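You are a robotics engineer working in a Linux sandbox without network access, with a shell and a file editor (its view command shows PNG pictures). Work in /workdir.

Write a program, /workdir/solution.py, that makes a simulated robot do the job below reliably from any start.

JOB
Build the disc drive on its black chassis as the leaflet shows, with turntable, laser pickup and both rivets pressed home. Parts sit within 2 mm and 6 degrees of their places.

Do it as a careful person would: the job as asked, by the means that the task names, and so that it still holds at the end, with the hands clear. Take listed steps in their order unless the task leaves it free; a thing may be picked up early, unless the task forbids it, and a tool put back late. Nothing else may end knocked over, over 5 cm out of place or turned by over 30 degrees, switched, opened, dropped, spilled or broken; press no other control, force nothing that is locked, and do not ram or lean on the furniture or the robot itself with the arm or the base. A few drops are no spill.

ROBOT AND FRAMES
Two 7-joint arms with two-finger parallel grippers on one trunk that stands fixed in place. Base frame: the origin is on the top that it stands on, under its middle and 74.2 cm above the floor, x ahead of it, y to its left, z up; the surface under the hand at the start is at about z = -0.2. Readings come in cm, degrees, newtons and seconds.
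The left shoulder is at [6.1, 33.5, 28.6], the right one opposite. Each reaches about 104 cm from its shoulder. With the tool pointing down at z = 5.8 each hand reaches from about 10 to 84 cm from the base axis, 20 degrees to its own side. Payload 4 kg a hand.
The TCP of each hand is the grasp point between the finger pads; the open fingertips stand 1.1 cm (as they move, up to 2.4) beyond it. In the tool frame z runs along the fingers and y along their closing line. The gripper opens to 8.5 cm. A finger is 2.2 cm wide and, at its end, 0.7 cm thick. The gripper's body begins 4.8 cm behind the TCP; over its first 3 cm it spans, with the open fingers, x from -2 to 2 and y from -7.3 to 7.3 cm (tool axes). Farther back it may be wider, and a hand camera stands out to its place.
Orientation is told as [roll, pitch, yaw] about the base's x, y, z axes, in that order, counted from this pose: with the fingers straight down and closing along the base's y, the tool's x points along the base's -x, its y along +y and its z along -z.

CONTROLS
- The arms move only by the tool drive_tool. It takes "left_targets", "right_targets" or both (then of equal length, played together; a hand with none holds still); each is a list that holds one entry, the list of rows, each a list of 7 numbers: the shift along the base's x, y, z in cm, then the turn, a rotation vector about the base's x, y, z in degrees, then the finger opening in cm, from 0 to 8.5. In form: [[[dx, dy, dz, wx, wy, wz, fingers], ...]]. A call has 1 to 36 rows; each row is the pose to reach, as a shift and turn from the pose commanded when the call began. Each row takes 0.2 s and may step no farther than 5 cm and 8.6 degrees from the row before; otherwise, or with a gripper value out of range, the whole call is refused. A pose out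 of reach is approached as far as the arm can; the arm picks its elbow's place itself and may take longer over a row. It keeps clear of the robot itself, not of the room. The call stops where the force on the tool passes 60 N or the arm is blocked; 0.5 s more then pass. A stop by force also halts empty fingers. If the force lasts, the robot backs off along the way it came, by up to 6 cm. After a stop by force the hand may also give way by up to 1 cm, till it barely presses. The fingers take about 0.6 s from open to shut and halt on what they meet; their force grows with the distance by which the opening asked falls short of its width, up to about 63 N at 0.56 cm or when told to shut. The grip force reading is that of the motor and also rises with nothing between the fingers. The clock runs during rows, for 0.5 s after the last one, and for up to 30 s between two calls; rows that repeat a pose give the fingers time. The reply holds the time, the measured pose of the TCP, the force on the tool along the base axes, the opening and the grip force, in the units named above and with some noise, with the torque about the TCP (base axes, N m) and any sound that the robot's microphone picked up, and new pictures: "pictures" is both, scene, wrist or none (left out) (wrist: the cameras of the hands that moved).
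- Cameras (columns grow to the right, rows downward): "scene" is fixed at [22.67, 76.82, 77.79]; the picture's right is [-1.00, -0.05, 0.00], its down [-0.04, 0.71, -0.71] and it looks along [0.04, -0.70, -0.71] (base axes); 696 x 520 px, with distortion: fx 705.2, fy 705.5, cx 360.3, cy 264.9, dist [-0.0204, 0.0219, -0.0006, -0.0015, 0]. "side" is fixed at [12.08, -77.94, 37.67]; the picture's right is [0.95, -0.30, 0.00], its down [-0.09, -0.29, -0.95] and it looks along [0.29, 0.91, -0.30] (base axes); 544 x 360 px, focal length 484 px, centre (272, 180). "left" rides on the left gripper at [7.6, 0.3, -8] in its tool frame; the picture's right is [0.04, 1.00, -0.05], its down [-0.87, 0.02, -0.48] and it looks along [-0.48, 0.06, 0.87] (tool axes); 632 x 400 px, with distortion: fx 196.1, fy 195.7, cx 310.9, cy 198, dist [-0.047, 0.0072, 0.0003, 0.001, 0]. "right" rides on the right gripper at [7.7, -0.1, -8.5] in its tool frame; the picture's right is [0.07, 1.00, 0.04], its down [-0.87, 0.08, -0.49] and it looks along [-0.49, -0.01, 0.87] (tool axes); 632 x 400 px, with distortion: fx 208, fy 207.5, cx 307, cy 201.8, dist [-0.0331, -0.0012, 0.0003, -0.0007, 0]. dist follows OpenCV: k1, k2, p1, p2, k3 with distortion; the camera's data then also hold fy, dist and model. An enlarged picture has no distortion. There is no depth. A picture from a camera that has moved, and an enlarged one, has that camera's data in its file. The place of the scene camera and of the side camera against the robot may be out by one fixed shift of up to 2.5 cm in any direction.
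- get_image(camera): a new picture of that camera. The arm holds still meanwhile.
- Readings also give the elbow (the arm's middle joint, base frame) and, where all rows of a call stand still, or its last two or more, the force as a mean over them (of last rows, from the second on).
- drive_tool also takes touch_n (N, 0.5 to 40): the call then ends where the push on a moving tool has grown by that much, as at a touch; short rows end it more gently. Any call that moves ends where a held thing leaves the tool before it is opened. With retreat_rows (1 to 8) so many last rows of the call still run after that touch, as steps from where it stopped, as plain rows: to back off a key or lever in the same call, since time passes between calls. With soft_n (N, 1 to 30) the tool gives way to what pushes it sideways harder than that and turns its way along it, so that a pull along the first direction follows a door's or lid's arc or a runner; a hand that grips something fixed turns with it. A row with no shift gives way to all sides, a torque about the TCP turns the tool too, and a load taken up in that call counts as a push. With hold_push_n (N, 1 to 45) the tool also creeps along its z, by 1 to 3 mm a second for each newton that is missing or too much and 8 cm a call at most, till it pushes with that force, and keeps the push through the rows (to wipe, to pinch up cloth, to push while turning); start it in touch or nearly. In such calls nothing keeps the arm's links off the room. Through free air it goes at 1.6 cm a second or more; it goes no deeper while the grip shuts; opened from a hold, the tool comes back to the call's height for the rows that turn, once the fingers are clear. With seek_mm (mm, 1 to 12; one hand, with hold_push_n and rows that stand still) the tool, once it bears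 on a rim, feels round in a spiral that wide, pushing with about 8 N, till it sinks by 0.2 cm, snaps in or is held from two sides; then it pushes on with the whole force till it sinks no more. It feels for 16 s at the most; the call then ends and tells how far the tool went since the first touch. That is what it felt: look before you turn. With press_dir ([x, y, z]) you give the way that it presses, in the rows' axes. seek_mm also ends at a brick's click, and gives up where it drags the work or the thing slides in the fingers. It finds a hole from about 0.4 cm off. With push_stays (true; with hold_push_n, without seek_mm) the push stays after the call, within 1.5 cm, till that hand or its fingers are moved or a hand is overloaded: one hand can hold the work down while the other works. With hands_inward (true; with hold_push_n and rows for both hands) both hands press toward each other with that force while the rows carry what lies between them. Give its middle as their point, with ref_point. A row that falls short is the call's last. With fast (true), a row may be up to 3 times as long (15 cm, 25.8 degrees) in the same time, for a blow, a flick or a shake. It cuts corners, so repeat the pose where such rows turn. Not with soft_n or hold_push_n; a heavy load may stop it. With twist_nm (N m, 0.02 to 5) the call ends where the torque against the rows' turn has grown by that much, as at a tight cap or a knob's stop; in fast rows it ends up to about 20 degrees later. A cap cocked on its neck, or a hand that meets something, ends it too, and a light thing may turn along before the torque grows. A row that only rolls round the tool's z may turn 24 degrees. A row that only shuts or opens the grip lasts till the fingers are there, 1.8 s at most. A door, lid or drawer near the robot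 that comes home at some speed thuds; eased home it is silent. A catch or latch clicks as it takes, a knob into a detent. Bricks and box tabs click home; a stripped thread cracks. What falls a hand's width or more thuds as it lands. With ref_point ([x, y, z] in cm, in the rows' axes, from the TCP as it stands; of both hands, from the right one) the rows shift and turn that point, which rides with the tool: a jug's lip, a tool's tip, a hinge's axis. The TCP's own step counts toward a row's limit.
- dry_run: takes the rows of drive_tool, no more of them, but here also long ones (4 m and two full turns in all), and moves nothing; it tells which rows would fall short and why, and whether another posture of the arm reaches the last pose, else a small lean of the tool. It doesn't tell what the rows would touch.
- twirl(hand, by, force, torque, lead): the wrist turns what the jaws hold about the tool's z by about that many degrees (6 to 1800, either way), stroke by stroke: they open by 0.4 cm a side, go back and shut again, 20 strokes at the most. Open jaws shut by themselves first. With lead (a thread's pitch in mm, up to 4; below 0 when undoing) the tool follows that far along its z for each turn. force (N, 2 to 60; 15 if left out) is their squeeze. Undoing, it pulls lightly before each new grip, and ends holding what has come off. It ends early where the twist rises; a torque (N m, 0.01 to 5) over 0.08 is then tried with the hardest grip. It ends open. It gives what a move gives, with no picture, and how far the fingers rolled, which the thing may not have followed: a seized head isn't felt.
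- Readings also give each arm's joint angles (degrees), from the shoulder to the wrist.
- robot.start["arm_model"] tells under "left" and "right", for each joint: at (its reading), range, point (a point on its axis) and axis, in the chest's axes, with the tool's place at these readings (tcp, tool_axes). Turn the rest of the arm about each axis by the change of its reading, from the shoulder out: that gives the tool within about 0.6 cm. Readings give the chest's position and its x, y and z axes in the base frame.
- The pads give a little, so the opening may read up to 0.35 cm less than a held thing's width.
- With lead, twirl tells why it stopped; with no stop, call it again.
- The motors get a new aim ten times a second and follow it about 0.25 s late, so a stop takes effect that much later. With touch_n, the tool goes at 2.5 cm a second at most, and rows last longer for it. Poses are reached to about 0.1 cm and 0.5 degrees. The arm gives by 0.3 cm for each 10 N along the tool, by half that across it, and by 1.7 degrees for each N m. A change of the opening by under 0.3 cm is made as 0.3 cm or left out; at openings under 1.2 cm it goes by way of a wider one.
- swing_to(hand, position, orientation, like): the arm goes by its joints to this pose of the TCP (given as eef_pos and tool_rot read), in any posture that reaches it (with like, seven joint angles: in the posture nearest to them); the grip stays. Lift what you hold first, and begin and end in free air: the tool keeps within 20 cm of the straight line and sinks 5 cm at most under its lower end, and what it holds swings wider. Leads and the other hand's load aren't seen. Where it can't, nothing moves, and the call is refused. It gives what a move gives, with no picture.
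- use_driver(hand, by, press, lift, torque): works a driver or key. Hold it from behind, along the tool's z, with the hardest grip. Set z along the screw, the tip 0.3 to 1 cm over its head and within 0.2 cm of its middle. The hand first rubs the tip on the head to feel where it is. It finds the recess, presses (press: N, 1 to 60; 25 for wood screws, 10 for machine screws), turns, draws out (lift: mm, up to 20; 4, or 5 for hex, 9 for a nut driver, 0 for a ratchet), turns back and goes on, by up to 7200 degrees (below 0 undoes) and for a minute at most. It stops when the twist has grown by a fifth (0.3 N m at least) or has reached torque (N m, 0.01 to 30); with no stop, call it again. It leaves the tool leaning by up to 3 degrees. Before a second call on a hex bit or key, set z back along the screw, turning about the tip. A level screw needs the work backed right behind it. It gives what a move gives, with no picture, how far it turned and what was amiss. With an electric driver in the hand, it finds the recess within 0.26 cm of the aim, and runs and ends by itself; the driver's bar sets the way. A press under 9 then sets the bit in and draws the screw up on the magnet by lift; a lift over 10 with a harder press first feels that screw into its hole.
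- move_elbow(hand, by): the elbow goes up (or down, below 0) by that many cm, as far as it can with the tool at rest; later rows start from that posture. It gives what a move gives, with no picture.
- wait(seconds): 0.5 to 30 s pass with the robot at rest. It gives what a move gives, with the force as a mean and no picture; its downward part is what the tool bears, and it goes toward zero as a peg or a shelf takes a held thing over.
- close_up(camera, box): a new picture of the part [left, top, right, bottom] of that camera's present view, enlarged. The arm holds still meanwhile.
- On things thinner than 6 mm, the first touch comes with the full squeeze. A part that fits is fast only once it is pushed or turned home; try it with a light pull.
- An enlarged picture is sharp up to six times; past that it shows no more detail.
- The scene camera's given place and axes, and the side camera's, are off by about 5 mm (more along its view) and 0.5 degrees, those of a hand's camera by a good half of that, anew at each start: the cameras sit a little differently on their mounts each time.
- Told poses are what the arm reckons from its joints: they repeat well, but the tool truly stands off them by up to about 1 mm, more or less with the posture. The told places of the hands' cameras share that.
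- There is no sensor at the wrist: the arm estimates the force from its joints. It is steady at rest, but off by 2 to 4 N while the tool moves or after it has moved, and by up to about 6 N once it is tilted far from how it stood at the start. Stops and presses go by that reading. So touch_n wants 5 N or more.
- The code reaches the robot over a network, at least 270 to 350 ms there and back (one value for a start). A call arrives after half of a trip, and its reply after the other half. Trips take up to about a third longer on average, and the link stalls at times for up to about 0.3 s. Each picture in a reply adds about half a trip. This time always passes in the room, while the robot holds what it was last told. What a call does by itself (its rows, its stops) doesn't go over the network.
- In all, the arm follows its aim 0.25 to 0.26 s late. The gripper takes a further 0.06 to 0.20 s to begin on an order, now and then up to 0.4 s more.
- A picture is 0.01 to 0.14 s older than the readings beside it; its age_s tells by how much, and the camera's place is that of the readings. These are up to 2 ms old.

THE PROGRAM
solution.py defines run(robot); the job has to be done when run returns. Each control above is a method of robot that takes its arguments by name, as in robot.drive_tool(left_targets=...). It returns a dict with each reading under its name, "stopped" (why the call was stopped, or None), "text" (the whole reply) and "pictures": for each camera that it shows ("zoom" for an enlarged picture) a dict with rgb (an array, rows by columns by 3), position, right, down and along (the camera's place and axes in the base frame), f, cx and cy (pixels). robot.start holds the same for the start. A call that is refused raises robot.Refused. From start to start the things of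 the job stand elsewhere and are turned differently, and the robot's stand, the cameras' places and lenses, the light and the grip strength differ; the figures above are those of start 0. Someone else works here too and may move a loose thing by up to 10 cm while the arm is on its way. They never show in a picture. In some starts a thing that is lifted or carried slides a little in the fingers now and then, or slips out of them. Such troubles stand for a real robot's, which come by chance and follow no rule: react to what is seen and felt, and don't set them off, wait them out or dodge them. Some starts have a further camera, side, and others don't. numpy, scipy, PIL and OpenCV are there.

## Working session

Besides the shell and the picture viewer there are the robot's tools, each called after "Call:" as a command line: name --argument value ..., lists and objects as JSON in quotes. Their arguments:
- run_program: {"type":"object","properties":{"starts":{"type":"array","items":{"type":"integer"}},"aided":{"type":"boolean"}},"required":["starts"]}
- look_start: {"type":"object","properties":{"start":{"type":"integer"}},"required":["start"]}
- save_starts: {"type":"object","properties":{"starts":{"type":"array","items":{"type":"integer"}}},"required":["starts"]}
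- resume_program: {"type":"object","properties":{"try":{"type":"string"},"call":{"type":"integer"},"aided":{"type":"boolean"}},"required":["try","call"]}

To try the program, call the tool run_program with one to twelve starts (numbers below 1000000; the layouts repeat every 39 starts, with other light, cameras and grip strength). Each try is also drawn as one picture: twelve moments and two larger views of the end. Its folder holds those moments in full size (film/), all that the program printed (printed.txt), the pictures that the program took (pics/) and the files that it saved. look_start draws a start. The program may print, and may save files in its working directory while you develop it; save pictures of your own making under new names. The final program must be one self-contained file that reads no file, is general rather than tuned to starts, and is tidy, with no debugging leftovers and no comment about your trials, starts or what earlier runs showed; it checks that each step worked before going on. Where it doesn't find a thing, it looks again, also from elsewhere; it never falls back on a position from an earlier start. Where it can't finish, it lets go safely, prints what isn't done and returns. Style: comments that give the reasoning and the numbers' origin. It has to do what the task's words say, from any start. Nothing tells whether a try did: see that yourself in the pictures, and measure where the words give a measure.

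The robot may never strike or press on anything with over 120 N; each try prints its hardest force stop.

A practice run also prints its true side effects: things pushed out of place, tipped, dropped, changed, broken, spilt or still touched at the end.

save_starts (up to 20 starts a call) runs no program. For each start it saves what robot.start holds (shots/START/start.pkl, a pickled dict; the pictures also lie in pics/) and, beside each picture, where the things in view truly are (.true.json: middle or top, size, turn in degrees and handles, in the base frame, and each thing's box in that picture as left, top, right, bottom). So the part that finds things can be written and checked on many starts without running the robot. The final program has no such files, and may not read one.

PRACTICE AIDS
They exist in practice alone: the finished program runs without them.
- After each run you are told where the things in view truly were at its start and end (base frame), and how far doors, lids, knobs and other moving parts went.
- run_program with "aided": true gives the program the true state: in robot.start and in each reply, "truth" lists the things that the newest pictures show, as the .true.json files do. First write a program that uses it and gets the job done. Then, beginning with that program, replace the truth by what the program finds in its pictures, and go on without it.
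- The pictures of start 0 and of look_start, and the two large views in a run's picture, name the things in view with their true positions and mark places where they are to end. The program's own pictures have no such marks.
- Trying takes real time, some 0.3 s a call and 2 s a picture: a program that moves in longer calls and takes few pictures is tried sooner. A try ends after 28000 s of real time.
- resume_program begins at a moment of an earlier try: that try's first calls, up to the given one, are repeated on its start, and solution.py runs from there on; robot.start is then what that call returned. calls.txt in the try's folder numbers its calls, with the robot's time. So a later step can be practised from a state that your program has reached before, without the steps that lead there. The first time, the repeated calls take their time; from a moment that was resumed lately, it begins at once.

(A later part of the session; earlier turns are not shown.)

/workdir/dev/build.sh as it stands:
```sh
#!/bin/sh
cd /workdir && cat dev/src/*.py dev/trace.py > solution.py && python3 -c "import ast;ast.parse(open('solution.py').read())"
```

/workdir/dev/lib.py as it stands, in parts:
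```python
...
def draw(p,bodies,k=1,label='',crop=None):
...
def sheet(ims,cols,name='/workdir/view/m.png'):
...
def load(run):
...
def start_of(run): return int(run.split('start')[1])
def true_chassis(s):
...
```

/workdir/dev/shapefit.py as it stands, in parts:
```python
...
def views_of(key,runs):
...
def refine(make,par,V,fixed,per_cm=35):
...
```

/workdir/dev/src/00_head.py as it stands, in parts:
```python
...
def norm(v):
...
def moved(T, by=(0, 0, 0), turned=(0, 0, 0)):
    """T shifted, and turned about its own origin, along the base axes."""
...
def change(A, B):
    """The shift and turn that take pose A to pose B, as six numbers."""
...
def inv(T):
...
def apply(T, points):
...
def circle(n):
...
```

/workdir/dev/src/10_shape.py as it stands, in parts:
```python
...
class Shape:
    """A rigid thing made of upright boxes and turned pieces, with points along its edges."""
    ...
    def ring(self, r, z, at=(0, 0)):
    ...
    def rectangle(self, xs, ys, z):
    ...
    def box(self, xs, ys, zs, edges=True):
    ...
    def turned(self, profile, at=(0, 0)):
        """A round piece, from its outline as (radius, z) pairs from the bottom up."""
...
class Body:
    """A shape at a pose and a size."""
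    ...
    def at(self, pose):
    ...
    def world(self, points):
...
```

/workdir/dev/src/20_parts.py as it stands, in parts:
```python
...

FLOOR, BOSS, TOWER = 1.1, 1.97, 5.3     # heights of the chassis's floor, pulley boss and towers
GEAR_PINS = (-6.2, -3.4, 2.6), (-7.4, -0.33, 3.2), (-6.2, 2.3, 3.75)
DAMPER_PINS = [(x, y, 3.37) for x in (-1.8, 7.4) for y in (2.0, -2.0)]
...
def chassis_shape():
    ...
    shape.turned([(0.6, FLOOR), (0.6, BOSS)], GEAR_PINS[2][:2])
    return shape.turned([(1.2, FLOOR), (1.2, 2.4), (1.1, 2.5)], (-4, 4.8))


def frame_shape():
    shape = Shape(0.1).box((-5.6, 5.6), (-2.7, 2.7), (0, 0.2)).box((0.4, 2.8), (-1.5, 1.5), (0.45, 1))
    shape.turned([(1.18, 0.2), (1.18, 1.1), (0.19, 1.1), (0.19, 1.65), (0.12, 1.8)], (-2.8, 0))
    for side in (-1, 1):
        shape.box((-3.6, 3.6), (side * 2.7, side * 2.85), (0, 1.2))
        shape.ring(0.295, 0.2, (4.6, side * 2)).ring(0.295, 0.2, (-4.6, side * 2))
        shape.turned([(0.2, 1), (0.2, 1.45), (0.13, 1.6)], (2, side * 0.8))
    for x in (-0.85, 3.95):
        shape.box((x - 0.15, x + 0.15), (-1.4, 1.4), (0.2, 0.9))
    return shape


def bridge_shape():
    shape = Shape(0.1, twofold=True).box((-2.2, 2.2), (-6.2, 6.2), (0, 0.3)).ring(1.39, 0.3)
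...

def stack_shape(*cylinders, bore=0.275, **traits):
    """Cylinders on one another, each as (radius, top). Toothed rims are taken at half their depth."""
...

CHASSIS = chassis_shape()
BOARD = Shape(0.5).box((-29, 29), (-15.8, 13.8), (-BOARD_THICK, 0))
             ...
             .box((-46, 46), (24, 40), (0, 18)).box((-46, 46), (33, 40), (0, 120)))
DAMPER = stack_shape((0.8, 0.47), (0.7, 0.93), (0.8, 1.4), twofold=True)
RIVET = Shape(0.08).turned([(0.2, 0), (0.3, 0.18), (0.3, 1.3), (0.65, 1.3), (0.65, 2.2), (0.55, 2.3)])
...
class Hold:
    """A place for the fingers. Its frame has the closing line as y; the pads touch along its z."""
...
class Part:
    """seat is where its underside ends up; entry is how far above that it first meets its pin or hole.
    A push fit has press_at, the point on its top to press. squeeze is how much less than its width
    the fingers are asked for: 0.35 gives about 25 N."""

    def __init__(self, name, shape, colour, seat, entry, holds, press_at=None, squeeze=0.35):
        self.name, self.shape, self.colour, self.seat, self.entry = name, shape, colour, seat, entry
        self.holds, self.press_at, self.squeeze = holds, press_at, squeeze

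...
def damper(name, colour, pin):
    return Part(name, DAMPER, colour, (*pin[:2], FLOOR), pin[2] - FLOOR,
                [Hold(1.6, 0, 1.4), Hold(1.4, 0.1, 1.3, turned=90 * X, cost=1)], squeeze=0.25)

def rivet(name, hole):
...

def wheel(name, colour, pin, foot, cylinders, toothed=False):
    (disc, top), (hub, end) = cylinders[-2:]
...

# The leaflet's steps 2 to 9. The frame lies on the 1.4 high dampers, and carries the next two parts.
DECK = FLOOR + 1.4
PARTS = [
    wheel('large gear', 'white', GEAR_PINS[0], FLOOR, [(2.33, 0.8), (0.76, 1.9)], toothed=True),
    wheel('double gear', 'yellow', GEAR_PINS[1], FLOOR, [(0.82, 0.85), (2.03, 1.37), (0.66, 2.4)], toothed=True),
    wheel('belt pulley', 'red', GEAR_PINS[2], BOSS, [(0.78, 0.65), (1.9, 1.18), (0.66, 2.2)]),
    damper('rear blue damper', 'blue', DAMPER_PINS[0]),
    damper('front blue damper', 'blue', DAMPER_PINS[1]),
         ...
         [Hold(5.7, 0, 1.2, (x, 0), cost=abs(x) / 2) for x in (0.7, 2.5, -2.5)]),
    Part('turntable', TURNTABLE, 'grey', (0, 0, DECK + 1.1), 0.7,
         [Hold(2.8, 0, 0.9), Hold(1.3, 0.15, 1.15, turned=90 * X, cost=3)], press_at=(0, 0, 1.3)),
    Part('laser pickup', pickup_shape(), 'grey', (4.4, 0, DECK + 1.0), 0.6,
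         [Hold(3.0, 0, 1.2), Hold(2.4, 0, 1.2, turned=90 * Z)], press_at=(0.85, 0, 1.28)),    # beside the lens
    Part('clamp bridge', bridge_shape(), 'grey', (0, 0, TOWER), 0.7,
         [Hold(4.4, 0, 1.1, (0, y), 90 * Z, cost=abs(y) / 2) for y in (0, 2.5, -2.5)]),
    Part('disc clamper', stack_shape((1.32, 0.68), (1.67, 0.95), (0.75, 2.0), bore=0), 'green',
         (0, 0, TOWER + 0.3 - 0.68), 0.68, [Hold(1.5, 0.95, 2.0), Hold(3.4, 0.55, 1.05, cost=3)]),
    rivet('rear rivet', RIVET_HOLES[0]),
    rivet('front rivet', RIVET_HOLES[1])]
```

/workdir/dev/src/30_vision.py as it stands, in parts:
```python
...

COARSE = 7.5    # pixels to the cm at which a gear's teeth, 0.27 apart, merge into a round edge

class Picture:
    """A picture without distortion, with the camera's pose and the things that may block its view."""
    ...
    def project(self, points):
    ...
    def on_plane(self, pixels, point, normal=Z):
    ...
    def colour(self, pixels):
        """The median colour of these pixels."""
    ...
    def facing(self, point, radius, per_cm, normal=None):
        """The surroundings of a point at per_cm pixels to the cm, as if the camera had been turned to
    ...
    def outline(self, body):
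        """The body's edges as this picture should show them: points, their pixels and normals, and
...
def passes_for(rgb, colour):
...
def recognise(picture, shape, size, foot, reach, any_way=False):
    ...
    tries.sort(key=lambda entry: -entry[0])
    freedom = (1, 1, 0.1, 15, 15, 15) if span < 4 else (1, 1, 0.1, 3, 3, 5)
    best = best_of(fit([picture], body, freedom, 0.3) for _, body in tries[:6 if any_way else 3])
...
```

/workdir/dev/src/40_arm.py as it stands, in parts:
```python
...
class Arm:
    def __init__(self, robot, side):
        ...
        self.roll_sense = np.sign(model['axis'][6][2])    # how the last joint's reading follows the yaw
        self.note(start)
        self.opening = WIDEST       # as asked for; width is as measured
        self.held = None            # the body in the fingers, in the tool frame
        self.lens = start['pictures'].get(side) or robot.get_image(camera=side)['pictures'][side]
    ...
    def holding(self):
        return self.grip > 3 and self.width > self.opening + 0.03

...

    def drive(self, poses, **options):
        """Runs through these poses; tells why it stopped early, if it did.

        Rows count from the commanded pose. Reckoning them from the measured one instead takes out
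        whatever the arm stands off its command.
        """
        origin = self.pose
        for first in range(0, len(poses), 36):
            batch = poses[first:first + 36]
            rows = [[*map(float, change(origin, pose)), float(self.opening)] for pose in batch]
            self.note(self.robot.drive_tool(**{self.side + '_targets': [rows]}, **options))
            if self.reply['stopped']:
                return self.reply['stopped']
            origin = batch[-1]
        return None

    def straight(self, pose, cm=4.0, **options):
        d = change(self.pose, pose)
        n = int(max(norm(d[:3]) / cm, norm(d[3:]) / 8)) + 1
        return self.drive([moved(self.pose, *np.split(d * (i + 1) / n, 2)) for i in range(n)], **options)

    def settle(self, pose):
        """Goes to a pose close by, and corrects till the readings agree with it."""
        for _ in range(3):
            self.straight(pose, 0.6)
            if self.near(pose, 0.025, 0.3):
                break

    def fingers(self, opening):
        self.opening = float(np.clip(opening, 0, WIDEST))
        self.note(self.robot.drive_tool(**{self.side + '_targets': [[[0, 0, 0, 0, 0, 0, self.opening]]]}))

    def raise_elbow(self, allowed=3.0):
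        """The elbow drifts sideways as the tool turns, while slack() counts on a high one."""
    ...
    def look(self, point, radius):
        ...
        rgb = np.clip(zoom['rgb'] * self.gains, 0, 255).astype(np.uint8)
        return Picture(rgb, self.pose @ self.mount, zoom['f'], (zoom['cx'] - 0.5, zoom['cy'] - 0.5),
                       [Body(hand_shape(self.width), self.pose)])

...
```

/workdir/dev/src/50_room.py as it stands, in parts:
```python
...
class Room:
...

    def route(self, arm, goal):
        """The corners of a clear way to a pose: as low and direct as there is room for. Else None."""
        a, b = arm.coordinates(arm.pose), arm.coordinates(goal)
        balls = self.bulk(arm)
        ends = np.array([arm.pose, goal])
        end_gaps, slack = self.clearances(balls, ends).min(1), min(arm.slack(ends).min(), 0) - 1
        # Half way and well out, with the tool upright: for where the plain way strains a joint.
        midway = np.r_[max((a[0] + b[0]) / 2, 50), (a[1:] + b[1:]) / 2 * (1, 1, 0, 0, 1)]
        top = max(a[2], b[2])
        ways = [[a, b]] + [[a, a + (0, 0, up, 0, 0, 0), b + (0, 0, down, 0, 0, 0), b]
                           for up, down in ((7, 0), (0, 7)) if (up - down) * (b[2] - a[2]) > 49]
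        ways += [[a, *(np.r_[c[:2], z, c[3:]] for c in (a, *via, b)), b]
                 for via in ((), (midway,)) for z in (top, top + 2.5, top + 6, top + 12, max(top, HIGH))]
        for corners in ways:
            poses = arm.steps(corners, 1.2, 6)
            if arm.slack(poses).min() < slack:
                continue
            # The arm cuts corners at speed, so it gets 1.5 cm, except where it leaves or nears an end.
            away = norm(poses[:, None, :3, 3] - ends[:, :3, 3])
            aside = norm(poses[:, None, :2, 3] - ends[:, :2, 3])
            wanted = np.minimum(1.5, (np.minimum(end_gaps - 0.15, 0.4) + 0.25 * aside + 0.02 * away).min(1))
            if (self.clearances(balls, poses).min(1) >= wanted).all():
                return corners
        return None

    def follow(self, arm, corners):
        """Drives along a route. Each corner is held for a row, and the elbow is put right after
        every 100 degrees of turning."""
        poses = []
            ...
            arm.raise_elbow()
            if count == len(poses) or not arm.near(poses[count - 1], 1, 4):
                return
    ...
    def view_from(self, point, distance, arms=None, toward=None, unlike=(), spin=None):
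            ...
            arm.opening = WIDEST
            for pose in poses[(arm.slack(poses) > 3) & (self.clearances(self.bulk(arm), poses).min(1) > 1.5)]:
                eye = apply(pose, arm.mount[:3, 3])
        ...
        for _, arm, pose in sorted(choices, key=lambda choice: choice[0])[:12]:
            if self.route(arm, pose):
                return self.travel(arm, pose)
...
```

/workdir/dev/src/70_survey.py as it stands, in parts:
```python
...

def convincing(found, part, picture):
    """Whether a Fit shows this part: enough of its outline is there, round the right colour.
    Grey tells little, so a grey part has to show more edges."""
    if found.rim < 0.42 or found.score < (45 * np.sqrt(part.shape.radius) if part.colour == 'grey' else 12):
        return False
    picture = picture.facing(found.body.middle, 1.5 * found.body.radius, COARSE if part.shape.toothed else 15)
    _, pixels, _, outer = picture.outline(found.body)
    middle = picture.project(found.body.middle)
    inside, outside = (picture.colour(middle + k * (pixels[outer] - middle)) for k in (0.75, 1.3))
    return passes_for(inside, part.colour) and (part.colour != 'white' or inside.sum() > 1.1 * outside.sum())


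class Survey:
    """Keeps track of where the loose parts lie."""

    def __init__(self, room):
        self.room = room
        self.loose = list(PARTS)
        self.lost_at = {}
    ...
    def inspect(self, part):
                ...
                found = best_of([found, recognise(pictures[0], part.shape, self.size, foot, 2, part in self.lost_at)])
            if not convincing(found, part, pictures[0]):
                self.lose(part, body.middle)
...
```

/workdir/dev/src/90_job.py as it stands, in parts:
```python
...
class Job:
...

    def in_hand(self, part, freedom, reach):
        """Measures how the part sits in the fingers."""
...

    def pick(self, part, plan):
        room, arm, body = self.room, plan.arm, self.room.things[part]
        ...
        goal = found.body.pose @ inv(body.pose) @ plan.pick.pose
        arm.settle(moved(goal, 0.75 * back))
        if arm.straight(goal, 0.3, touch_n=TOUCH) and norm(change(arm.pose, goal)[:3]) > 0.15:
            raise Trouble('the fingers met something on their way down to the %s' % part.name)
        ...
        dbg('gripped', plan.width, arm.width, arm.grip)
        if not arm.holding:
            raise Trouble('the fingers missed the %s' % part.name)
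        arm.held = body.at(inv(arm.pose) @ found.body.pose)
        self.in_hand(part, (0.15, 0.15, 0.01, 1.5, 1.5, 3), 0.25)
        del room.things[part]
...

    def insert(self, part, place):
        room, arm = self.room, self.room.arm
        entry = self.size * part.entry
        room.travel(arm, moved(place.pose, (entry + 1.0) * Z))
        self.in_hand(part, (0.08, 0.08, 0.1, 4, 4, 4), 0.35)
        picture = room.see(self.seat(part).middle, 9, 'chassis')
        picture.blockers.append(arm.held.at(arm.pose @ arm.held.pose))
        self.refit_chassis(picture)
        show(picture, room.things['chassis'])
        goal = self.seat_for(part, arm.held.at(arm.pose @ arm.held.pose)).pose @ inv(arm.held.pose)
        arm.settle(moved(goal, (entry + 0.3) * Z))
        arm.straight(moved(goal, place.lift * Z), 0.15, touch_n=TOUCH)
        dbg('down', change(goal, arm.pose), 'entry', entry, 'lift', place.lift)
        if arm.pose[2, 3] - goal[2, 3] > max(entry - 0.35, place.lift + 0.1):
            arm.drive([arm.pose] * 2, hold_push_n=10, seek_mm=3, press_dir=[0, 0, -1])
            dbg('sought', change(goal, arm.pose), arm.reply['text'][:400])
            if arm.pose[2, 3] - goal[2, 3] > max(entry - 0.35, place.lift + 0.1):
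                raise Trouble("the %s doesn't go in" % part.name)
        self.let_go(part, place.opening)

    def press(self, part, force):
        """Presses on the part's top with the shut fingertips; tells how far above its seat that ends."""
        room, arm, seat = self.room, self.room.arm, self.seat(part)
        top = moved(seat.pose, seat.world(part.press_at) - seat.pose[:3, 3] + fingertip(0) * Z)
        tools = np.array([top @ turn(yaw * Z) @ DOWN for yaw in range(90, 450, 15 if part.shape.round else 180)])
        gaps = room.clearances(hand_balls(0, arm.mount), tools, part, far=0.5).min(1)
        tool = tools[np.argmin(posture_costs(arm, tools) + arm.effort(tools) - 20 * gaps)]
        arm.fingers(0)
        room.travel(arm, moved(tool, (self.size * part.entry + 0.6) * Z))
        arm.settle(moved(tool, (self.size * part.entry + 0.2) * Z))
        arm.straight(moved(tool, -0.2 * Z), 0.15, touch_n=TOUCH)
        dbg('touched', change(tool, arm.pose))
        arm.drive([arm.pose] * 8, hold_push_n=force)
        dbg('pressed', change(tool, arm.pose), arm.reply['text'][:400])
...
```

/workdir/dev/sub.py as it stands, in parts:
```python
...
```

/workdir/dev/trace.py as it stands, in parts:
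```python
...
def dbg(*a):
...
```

View /workdir/view/m.png

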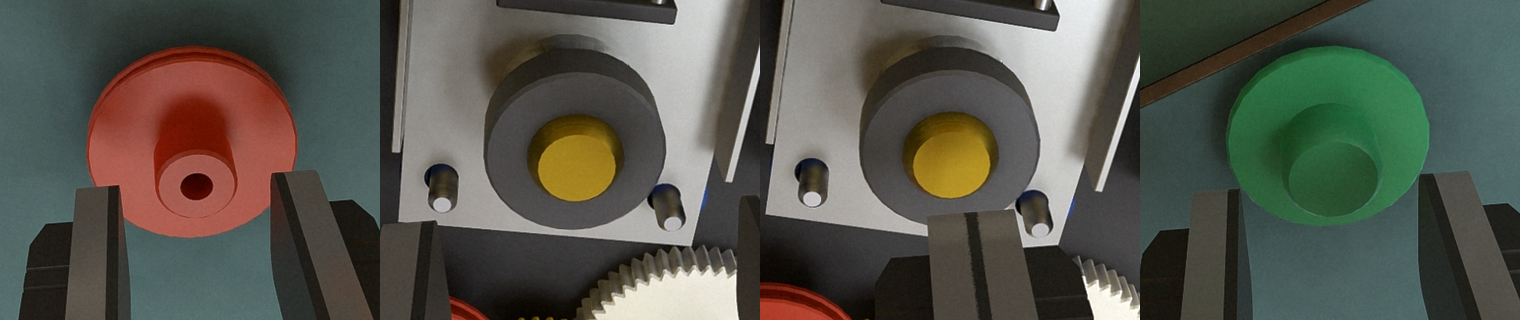

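```bash
cd /workdir && cat > dev/t.py <<'EOF'
exec(open('dev/shapefit.py').read())
R=['011_start0','011_start46','011_start61']
def chs(base,rim,FLOOR,TOWER,p1,p2,p3,p4,BOSS,mot,wall,top,hole):
    shape = Shape(0.14).box((-11.2, 11.2), (-7.3, 7.3), (0, base))
    shape.box((-10.5, 10.5), (-6.5, 6.5), (0, FLOOR), edges=False)
    for w, z in (0, base), (0, rim), (wall, rim), (wall, FLOOR):
        shape.rectangle((w - 10.5, 10.5 - w), (w - 6.5, 6.5 - w), z)
    for side in (-1, 1):
        shape.box((side * (10.5-wall), side * 10.5), (-6.5, 6.5), (0, rim), edges=False)
        shape.box((-10.5, 10.5), (side * (6.5-wall), side * 6.5), (0, rim), edges=False)
        shape.box((-1.8, 1.8), (side * 4.4, side * 6), (FLOOR, TOWER)).ring(hole, TOWER, (0, side * 5.2))
        shape.turned([(0.2, TOWER), (0.2, top-.2), (0.12, top)], (side * 1.2, side * 5.2))
    for (x, y, _),t in zip((*GEAR_PINS, *DAMPER_PINS),(p1,p2,p3,p4,p4,p4,p4)):
        shape.turned([(0.25, FLOOR), (0.25, t - 0.25), (0.165, t)], (x, y))
    shape.turned([(0.6, FLOOR), (0.6, BOSS)], GEAR_PINS[2][:2])
    return shape.turned([(1.2, FLOOR), (1.2, mot-.1), (1.1, mot)], (-4, 4.8))
def frs(t,c0,c1,m,sh,wall,pin,rail):
    shape = Shape(0.1).box((-5.6, 5.6), (-2.7, 2.7), (0, t)).box((0.4, 2.8), (-1.5, 1.5), (c0, c1))
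    shape.turned([(1.18, t), (1.18, m), (0.19, m), (0.19, sh-.15), (0.12, sh)], (-2.8, 0))
    for side in (-1, 1):
        shape.box((-3.6, 3.6), (side * 2.7, side * 2.85), (0, wall))
        shape.ring(0.295, t, (4.6, side * 2)).ring(0.295, t, (-4.6, side * 2))
        shape.turned([(0.2, c1), (0.2, pin-.15), (0.13, pin)], (2, side * 0.8))
    for x in (-0.85, 3.95): shape.box((x - 0.15, x + 0.15), (-1.4, 1.4), (t, rail))
    return shape
if sys.argv[1]=='0':
    V=[]
    for r in R:
        P=load(r); ch=true_chassis(start_of(r))
        for p in P[3:11:2]+P[6:7]:
            f=locate(p,ch,1.5,11); V.append([p,f.body.pose,ch.size])
        V+=[[p,*p.z['bodies'][0]] for p in P if p.tag=='large gear:insert']
    refine(chs,dict(base=.85,rim=1.8,FLOOR=1.2,TOWER=5.4,p1=2.7,p2=3.3,p3=3.85,p4=3.45,BOSS=2.05,mot=2.6,wall=.24,top=6.05,hole=.32),V,[],25)
else:
    def w(pin,foot,r,top,hub,end,c,**k): return Shape(.09,**k).turned(([(pin,0),(pin,foot)] if pin else [])+[(r,foot),(r,top),(hub,top),(hub,end-c),(hub-c,end)]).ring(.275,end).ring(.275,0)
    refine(lambda r,top,hub,c:w(0,0,r,top,hub,1.9,c,toothed=True),dict(r=2.4,top=.75,hub=.8,c=.06),views_of('large gear',R),[])
    refine(lambda foot,r,top,hub,c:w(.82,foot,r,top,hub,2.4,c,toothed=True),dict(foot=.85,r=2.1,top=1.35,hub=.7,c=.06),views_of('double gear',R),[])
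    refine(lambda foot,top,hub,c:w(.78,foot,1.9,top,hub,2.2,c),dict(foot=.65,top=1.2,hub=.7,c=.06),views_of('pulley',R),[])
    refine(frs,dict(t=.2,c0=.45,c1=1,m=1.05,sh=1.8,wall=1.2,pin=1.6,rail=.9),views_of('frame',R),[])
EOF
export OMP_NUM_THREADS=1; time (python3 dev/t.py 0 > /tmp/d0 2>&1 & python3 dev/t.py 1 > /tmp/d1 2>&1; wait); cat /tmp/d0 /tmp/d1
```

```text
18 start 0.696
end 0.720 {'base': 0.77, 'rim': 1.84, 'FLOOR': 1.2, 'TOWER': 5.4, 'p1': 2.7, 'p2': 3.3, 'p3': 3.85, 'p4': 3.45, 'BOSS': 2.05, 'mot': 2.56, 'wall': 0.24, 'top': 6.05, 'hole': 0.32}
21 start 0.558
end 0.567 {'r': 2.46, 'top': 0.73, 'hub': 0.8, 'c': 0.06}
18 start 0.652
end 0.662 {'foot': 0.89, 'r': 2.14, 'top': 1.39, 'hub': 0.7, 'c': 0.06}
18 start 0.771
end 0.799 {'foot': 0.65, 'top': 1.26, 'hub': 0.71, 'c': 0.06}
12 start 0.668
end 0.696 {'t': 0.28, 'c0': 0.49, 'c1': 0.98, 'm': 1.09, 'sh': 1.79, 'wall': 1.2, 'pin': 1.6, 'rail': 0.94}
real	0m50.492s
user	1m29.747s
sys	0m0.550s
```

```bash
cd /workdir && python3 - <<'EOF'
exec(open('dev/sub.py').read())
sub('20',"1.1, 1.97, 5.3 ","1.2, 2.05, 5.4 ")
sub('20',"(-6.2, -3.4, 2.6), (-7.4, -0.33, 3.2), (-6.2, 2.3, 3.75)","(-6.2, -3.4, 2.7), (-7.4, -0.33, 3.3), (-6.2, 2.3, 3.85)")
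sub('20',"3.37","3.45")
s=open('dev/src/20_parts.py').read().replace("1.75","1.82"); open('dev/src/20_parts.py','w').write(s)
sub('20',"(1.2, 2.4), (1.1, 2.5)","(1.2, 2.48), (1.1, 2.58)")
block('20',"def frame_shape","def bridge_shape",'''def frame_shape():
    shape = Shape(0.1).box((-5.6, 5.6), (-2.7, 2.7), (0, 0.28)).box((0.4, 2.8), (-1.5, 1.5), (0.5, 1))
    shape.turned([(1.18, 0.28), (1.18, 1.05), (0.19, 1.05), (0.19, 1.65), (0.12, 1.8)], (-2.8, 0))
    for side in (-1, 1):
        shape.box((-3.6, 3.6), (side * 2.7, side * 2.85), (0, 1.2))
        shape.ring(0.295, 0.28, (4.6, side * 2)).ring(0.295, 0.28, (-4.6, side * 2))
        shape.turned([(0.2, 1), (0.2, 1.45), (0.13, 1.6)], (2, side * 0.8))
    for x in (-0.85, 3.95):
        shape.box((x - 0.15, x + 0.15), (-1.4, 1.4), (0.28, 0.93))
    return shape


''')
block('20',"def stack_shape","CHASSIS = ",'''def wheel_shape(lower, disc, hub, toothed=False):
    """Up to three cylinders on one another, each as (radius, top). Teeth count to half their depth."""
    profile = [(lower[0], 0), lower] if lower[1] else []
    profile += [(disc[0], lower[1]), disc, (hub[0], disc[1]), (hub[0], hub[1] - 0.06), (hub[0] - 0.06, hub[1])]
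    return Shape(0.09, toothed).turned(profile)


def bored(shape):
    return shape.ring(0.28, 0).ring(0.28, shape.cones[-1, 5])


''')
sub('20',"DAMPER = stack_shape((0.8, 0.47), (0.7, 0.93), (0.8, 1.4), twofold=True)",
"DAMPER = bored(Shape(0.09, twofold=True).turned([(0.8, 0), (0.8, 0.48), (0.64, 0.48), (0.64, 0.92), (0.8, 0.92), (0.8, 1.4)]))")
block('20',"def wheel(","# The leaflet's steps",'''def wheel(name, colour, pin, foot, lower, disc, hub, toothed=False):
    return Part(name, bored(wheel_shape(lower, disc, hub, toothed)), colour, (*pin[:2], foot), pin[2] - foot,
                [Hold(2 * hub[0], disc[1], hub[1]), Hold(2 * disc[0] - 0.15 * toothed, lower[1], disc[1], cost=3)])


''')
sub('20',"[(2.33, 0.8), (0.76, 1.9)]","(0, 0), (2.4, 0.78), (0.8, 1.9)")
sub('20',"[(0.82, 0.85), (2.03, 1.37), (0.66, 2.4)]","(0.88, 0.85), (2.1, 1.4), (0.7, 2.4)")
sub('20',"[(0.78, 0.65), (1.9, 1.18), (0.66, 2.2)]","(0.78, 0.65), (1.9, 1.23), (0.7, 2.2)")
sub('20',"(0, 0, DECK + 1.1), 0.7,","(0, 0, DECK + 1.05), 0.75,")
sub('20',"(0, 0, TOWER), 0.7,","(0, 0, TOWER), 0.6,")
block('20',"    Part('disc clamper'","    rivet('rear",'''    Part('disc clamper', wheel_shape((1.32, 0.65), (1.7, 0.97), (0.8, 2.0)), 'green', (0, 0, TOWER + 0.3 - 0.62), 0.62,
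         [Hold(1.6, 0.97, 2.0), Hold(3.4, 0.55, 1.05, cost=3)]),
''')
sub('20',"0.35 gives about 25 N","0.4 gives 20 to 40 N"); sub('20',"squeeze=0.35","squeeze=0.4"); sub('20',"squeeze=0.25","squeeze=0.3")
# arm
sub('40',"        return self.grip > 3 and self.width > self.opening + 0.03","        return self.grip > 2 and self.width > 0.3")
block('40',"    def drive(","    def fingers",'''    def drive(self, poses, **options):
        """Runs through these poses; tells why it stopped early, if it did.

        Rows count from the commanded pose, which isn't told. Each move ends some 0.05 cm off it, so it is
        followed by a running mean of the readings, and taken from them afresh after a stop.
        """
        for first in range(0, len(poses), 36):
            batch = poses[first:first + 36]
            rows = [[*map(float, change(self.command, pose)), float(self.opening)] for pose in batch]
            self.note(self.robot.drive_tool(**{self.side + '_targets': [rows]}, **options))
            sound = not self.reply['stopped'] and self.near(batch[-1], 0.3, 1.5)
            self.readings = min(self.readings + 1, 5) if sound else 1
            self.command = moved(batch[-1], *np.split(change(batch[-1], self.pose) / self.readings, 2))
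            if self.reply['stopped']:
                return self.reply['stopped']
        return None

    def straight(self, pose, cm=4.0, **options):
        d = change(self.command, pose)
        n = int(max(norm(d[:3]) / cm, norm(d[3:]) / 8)) + 1
        return self.drive([moved(self.command, *np.split(d * (i + 1) / n, 2)) for i in range(n)], **options)

    def settle(self, pose, within):
        """Goes to a pose close by, and corrects till the readings show it no farther aside than this."""
        for _ in range(5):
            self.straight(pose, 0.6)
            if norm(change(self.pose, pose)[:2]) < within:
                break

''')
sub('40',"        self.note(start)\n","        self.note(start)\n        self.command, self.readings = self.pose, 1\n")
sub('40',"allowed=3.0","allowed=1.3")
sub('40','''        return Picture(rgb, self.pose @ self.mount, zoom['f'], (zoom['cx'] - 0.5, zoom['cy'] - 0.5),
                       [Body(hand_shape(self.width), self.pose)])''','''        k = min(1.0, FINE * apply(inv(told), point)[2] / zoom['f'])
        return Picture(cv2.resize(rgb, None, fx=k, fy=k, interpolation=cv2.INTER_AREA), self.pose @ self.mount, k * zoom['f'],
                       (k * zoom['cx'] - 0.5, k * zoom['cy'] - 0.5), [Body(hand_shape(self.width), self.pose)])''')
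sub('30',"COARSE = 7.5 ","FINE = 30       # pixels to the cm beyond which faint edges drown in the grain\nCOARSE = 7.5 ")
# router
block('50',"    def route(","    def follow(",'''    def route(self, arm, goal):
        """The corners of the shortest clear way to a pose, or None. It may rise at the start, come down
        at the end, and go by one pose between them at which the arm is at ease."""
        a, b = arm.coordinates(arm.command), arm.coordinates(goal)
        balls, ends = self.bulk(arm), np.array([arm.command, goal])
        end_gaps, slack = self.clearances(balls, ends).min(1), min(arm.slack(ends).min(), 1) - 1

        @functools.cache
        def clear(*leg):
            poses = arm.steps(np.array(leg), 1.2, 4)
            if arm.slack(poses).min() < slack:
                return False
            # The arm cuts corners at speed, so it gets 1.5 cm, except where it leaves or nears an end.
            away = norm(poses[:, None, :3, 3] - ends[:, :3, 3])
            aside = norm(poses[:, None, :2, 3] - ends[:, :2, 3])
            wanted = np.minimum(1.5, (np.minimum(end_gaps - 0.15, 0.4) + 0.25 * aside + 0.02 * away).min(1))
            return (self.clearances(balls, poses, far=1.6).min(1) >= wanted).all()

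        firsts, lasts = ([end + (0, 0, up, 0, 0, 0) for up in (0, 3, 7, 13, 22)] for end in (a, b))
        vias = [[np.r_[radius, c[1], z, 0, 0, c[5]]] for c in np.linspace(a, b, 5)
                for radius in (38, 47, 56) for z in (16, 26, HIGH)]
        ways = [np.array([a, first, *via, last, b]) for first, via, last in itertools.product(firsts, [[]] + vias, lasts)]
        for corners in sorted(ways, key=lambda way: norm(np.diff(way[:, :3], axis=0)).sum() + 10 * len(way)):
            if all(clear(tuple(p), tuple(q)) for p, q in zip(corners, corners[1:])):
                return corners
        return None

''')
sub('50',"            if count == len(poses) or not arm.near(poses[count - 1], 1, 4):","            if count == len(poses) or not arm.near(poses[count - 1], 1, 4):")
sub('50',"""            for pose in poses[(arm.slack(poses) > 3) & (self.clearances(self.bulk(arm), poses).min(1) > 1.5)]:""","""            for pose in poses[(arm.slack(poses) > 5) & (self.clearances(self.bulk(arm), poses).min(1) > 1.5)]:""")
sub('50',"            if self.route(arm, pose):","            if self.route(arm, pose) is not None:")
sub('50',"[:12]","[:6]")
# job
block('90',"    def in_hand(","    def pick(",'''    def in_hand(self, part, *freedoms):
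        """Measures how the part sits in the fingers. A wider freedom is used only if it fits clearly better."""
        arm = self.room.arm
        picture = self.room.see(apply(arm.pose, arm.held.middle), min(arm.held.radius + 1.5, 6), part)
        expected, best = arm.held.at(arm.pose @ arm.held.pose), None
        for freedom in freedoms:
            found = best_of(fit([picture], fit([picture], expected, freedom, reach).body, freedom, 0.12, expected.pose)
                            for reach in (0.2, 0.5))
            dbg('in hand', found.match, found.rim, found.score, change(expected.pose, found.body.pose))
            if not best or found.match > 1.15 * best.match:
                best = found
        show(picture, best.body)
        if best.match < 0.25:
            raise Trouble("the %s doesn't show between the fingers" % part.name)
        arm.held = best.body.at(inv(arm.pose) @ best.body.pose)

''')
sub('90',"        arm.settle(moved(goal, 0.75 * back))\n","        if not arm.near(moved(goal, back), 0.2 * (plan.pick.opening - plan.width), 1):\n            arm.settle(moved(goal, 0.8 * back), 0.1)\n")
sub('90',"self.in_hand(part, (0.15, 0.15, 0.01, 1.5, 1.5, 3), 0.25)","self.in_hand(part, (0.15, 0.15, 0.003, 0.1, 0.1, 3), (0.2, 0.2, 0.03, 4, 4, 4))")
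sub('90',"        if not arm.holding:\n            raise Trouble('the fingers missed","        if arm.grip < 7:\n            arm.fingers(arm.opening - 0.3)\n        if not arm.holding:\n            raise Trouble('the fingers missed")
block('90',"    def insert(","    def press(",'''    def insert(self, part, place):
        """Lines the part up over its seat by sight and lowers it. If it comes to bear on the pin or the
        rim it is lined up afresh, and at last made to feel round for the way in."""
        room, arm = self.room, self.room.arm
        entry = self.size * part.entry
        room.travel(arm, moved(place.pose, (entry + 1.0) * Z))
        for feel in False, False, True:
            self.in_hand(part, (0.003, 0.003, 0.003, 0.03, 0.03, 0.1), (0.05, 0.05, 0.2, 6, 6, 6))
            picture = room.see(self.seat(part).middle, 9, 'chassis')
            picture.blockers.append(arm.held.at(arm.pose @ arm.held.pose))
            self.refit_chassis(picture)
            show(picture, room.things['chassis'])
            goal = self.seat_for(part, arm.held.at(arm.pose @ arm.held.pose)).pose @ inv(arm.held.pose)
            arm.settle(moved(goal, (entry + 0.3) * Z), 0.05)
            arm.straight(moved(goal, place.lift * Z), 0.15, touch_n=TOUCH)
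            dbg('down', change(goal, arm.pose), 'entry', entry, 'lift', place.lift)
            entered = goal[2, 3] + max(entry - 0.3, place.lift + 0.12)
            if feel and arm.pose[2, 3] > entered:
                arm.drive([arm.command] * 2, hold_push_n=10, seek_mm=3, press_dir=[0, 0, -1])
                dbg('sought', change(goal, arm.pose))
            if not arm.holding:
                raise Trouble('the %s slipped out' % part.name)
            if arm.pose[2, 3] <= entered:
                return self.let_go(part, place.opening)
            arm.straight(moved(goal, (entry + 0.8) * Z), 0.6)
        raise Trouble("the %s doesn't go in" % part.name)

''')
sub('90',"        arm.settle(moved(tool, (self.size * part.entry + 0.2) * Z))\n","")
sub('90',"arm.drive([arm.pose] * 8, hold_push_n=force)","arm.drive([arm.command] * 4, hold_push_n=force)")
sub('90',", arm.reply['text'][:400])",")")
EOF
cat > dev/t.py <<'EOF'
exec(open('dev/lib.py').read())
ims=[]
for r,i in(('011_start0',0),('011_start46',3),('011_start0',8),('011_start61',5)):
    part=PARTS[i]; s=true_chassis(start_of(r))
    for p in [p for p in load(r) if p.tag==part.name][:1]:
        foot=p.on_plane(p.project(p.z['point']),s.pose[:3,3]); f=recognise(p,part.shape,s.size,foot,2); print(r,part.name,p.z['point'],f.match,f.rim,f.score,convincing(f,part,p)); ims.append(draw(p,[f.body],.5))
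sheet(ims,4)
EOF
python3 dev/t.py; dev/build.sh
```

```text
011_start0 large gear [41.51 33.57  0.69] 0.09625130177912715 0.23977586903458029 -111.31863155574355 False
011_start46 rear blue damper [31.74 32.82  1.37] 0.6534825884340377 0.6587431275962499 44.70304085572366 True
011_start0 turntable [ 25.76 -26.89   1.25] 0.6263232416502653 0.5254701552894656 61.69629726613661 True
011_start61 rear orange damper [53.19 16.88  0.09] 0.2891126445527299 0.31167818235807215 -35.94450408521052 False
```

View /workdir/view/m.png

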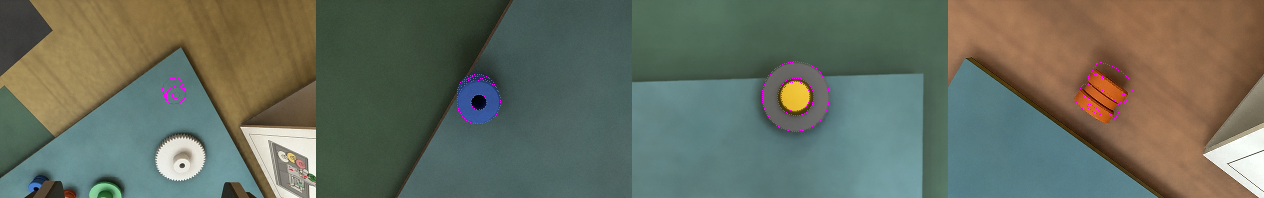

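```bash
cd /workdir && python3 - <<'EOF'
exec(open('dev/sub.py').read())
block('70',"def convincing","class Survey",'''def convincing(found, part, picture):
    """Whether a Fit shows this part: enough of its outline is there, round the right colour.
    Grey tells little, so a grey part has to show more edges, unless its coloured mark shows."""
    if found.rim < 0.42:
        return False
    body = found.body
    picture = picture.facing(body.middle, 1.5 * body.radius, COARSE if part.shape.toothed else 15)
    _, pixels, _, outer = picture.outline(body)
    if outer.sum() < 8:
        return False
    middle = picture.project(body.middle)
    inside, outside = (picture.colour(middle + k * (pixels[outer] - middle)) for k in (0.75, 1.3))
    marked = part.mark and passes_for(picture.colour(picture.project(body.world(part.press_at)) + 2 * circle(8)), part.mark)
    return (found.score > (12 if part.colour != 'grey' else 25 if marked else 45 * np.sqrt(part.shape.radius))
            and passes_for(inside, part.colour) and (part.colour != 'white' or inside.sum() > 1.1 * outside.sum()))


''')
sub('20',"press_at=None, squeeze=0.4):","press_at=None, mark=None, squeeze=0.4):")
sub('20',"self.holds, self.press_at, self.squeeze = holds, press_at, squeeze","self.holds, self.press_at, self.mark, self.squeeze = holds, press_at, mark, squeeze")
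sub('20',"""A push fit has press_at, the point on its top to press. squeeze is how much less than its width
    the fingers""","""A push fit has press_at, the point on its top to press, and mark is the colour there. squeeze is how
    much less than its width the fingers""")
sub('20',"press_at=(0, 0, 1.3))","press_at=(0, 0, 1.3), mark='yellow')")
sub('20',"press_at=(0.85, 0, 1.28)),","press_at=(0.85, 0, 1.28), mark='green'),")
sub('30',"freedom = (1, 1, 0.1, 15, 15, 15) if span < 4 else (1, 1, 0.1, 3, 3, 5)","freedom = (1, 1, 0.35, 15, 15, 15) if span < 4 else (1, 1, 0.3, 3, 3, 5)")
sub('70',"            if not convincing(found, part, pictures[0]):","            dbg('inspect', found.match, found.rim, found.score)\n            if not convincing(found, part, pictures[0]):\n                show(pictures[-1], found.body)")
EOF
dev/build.sh
```

```text
(no output)
```

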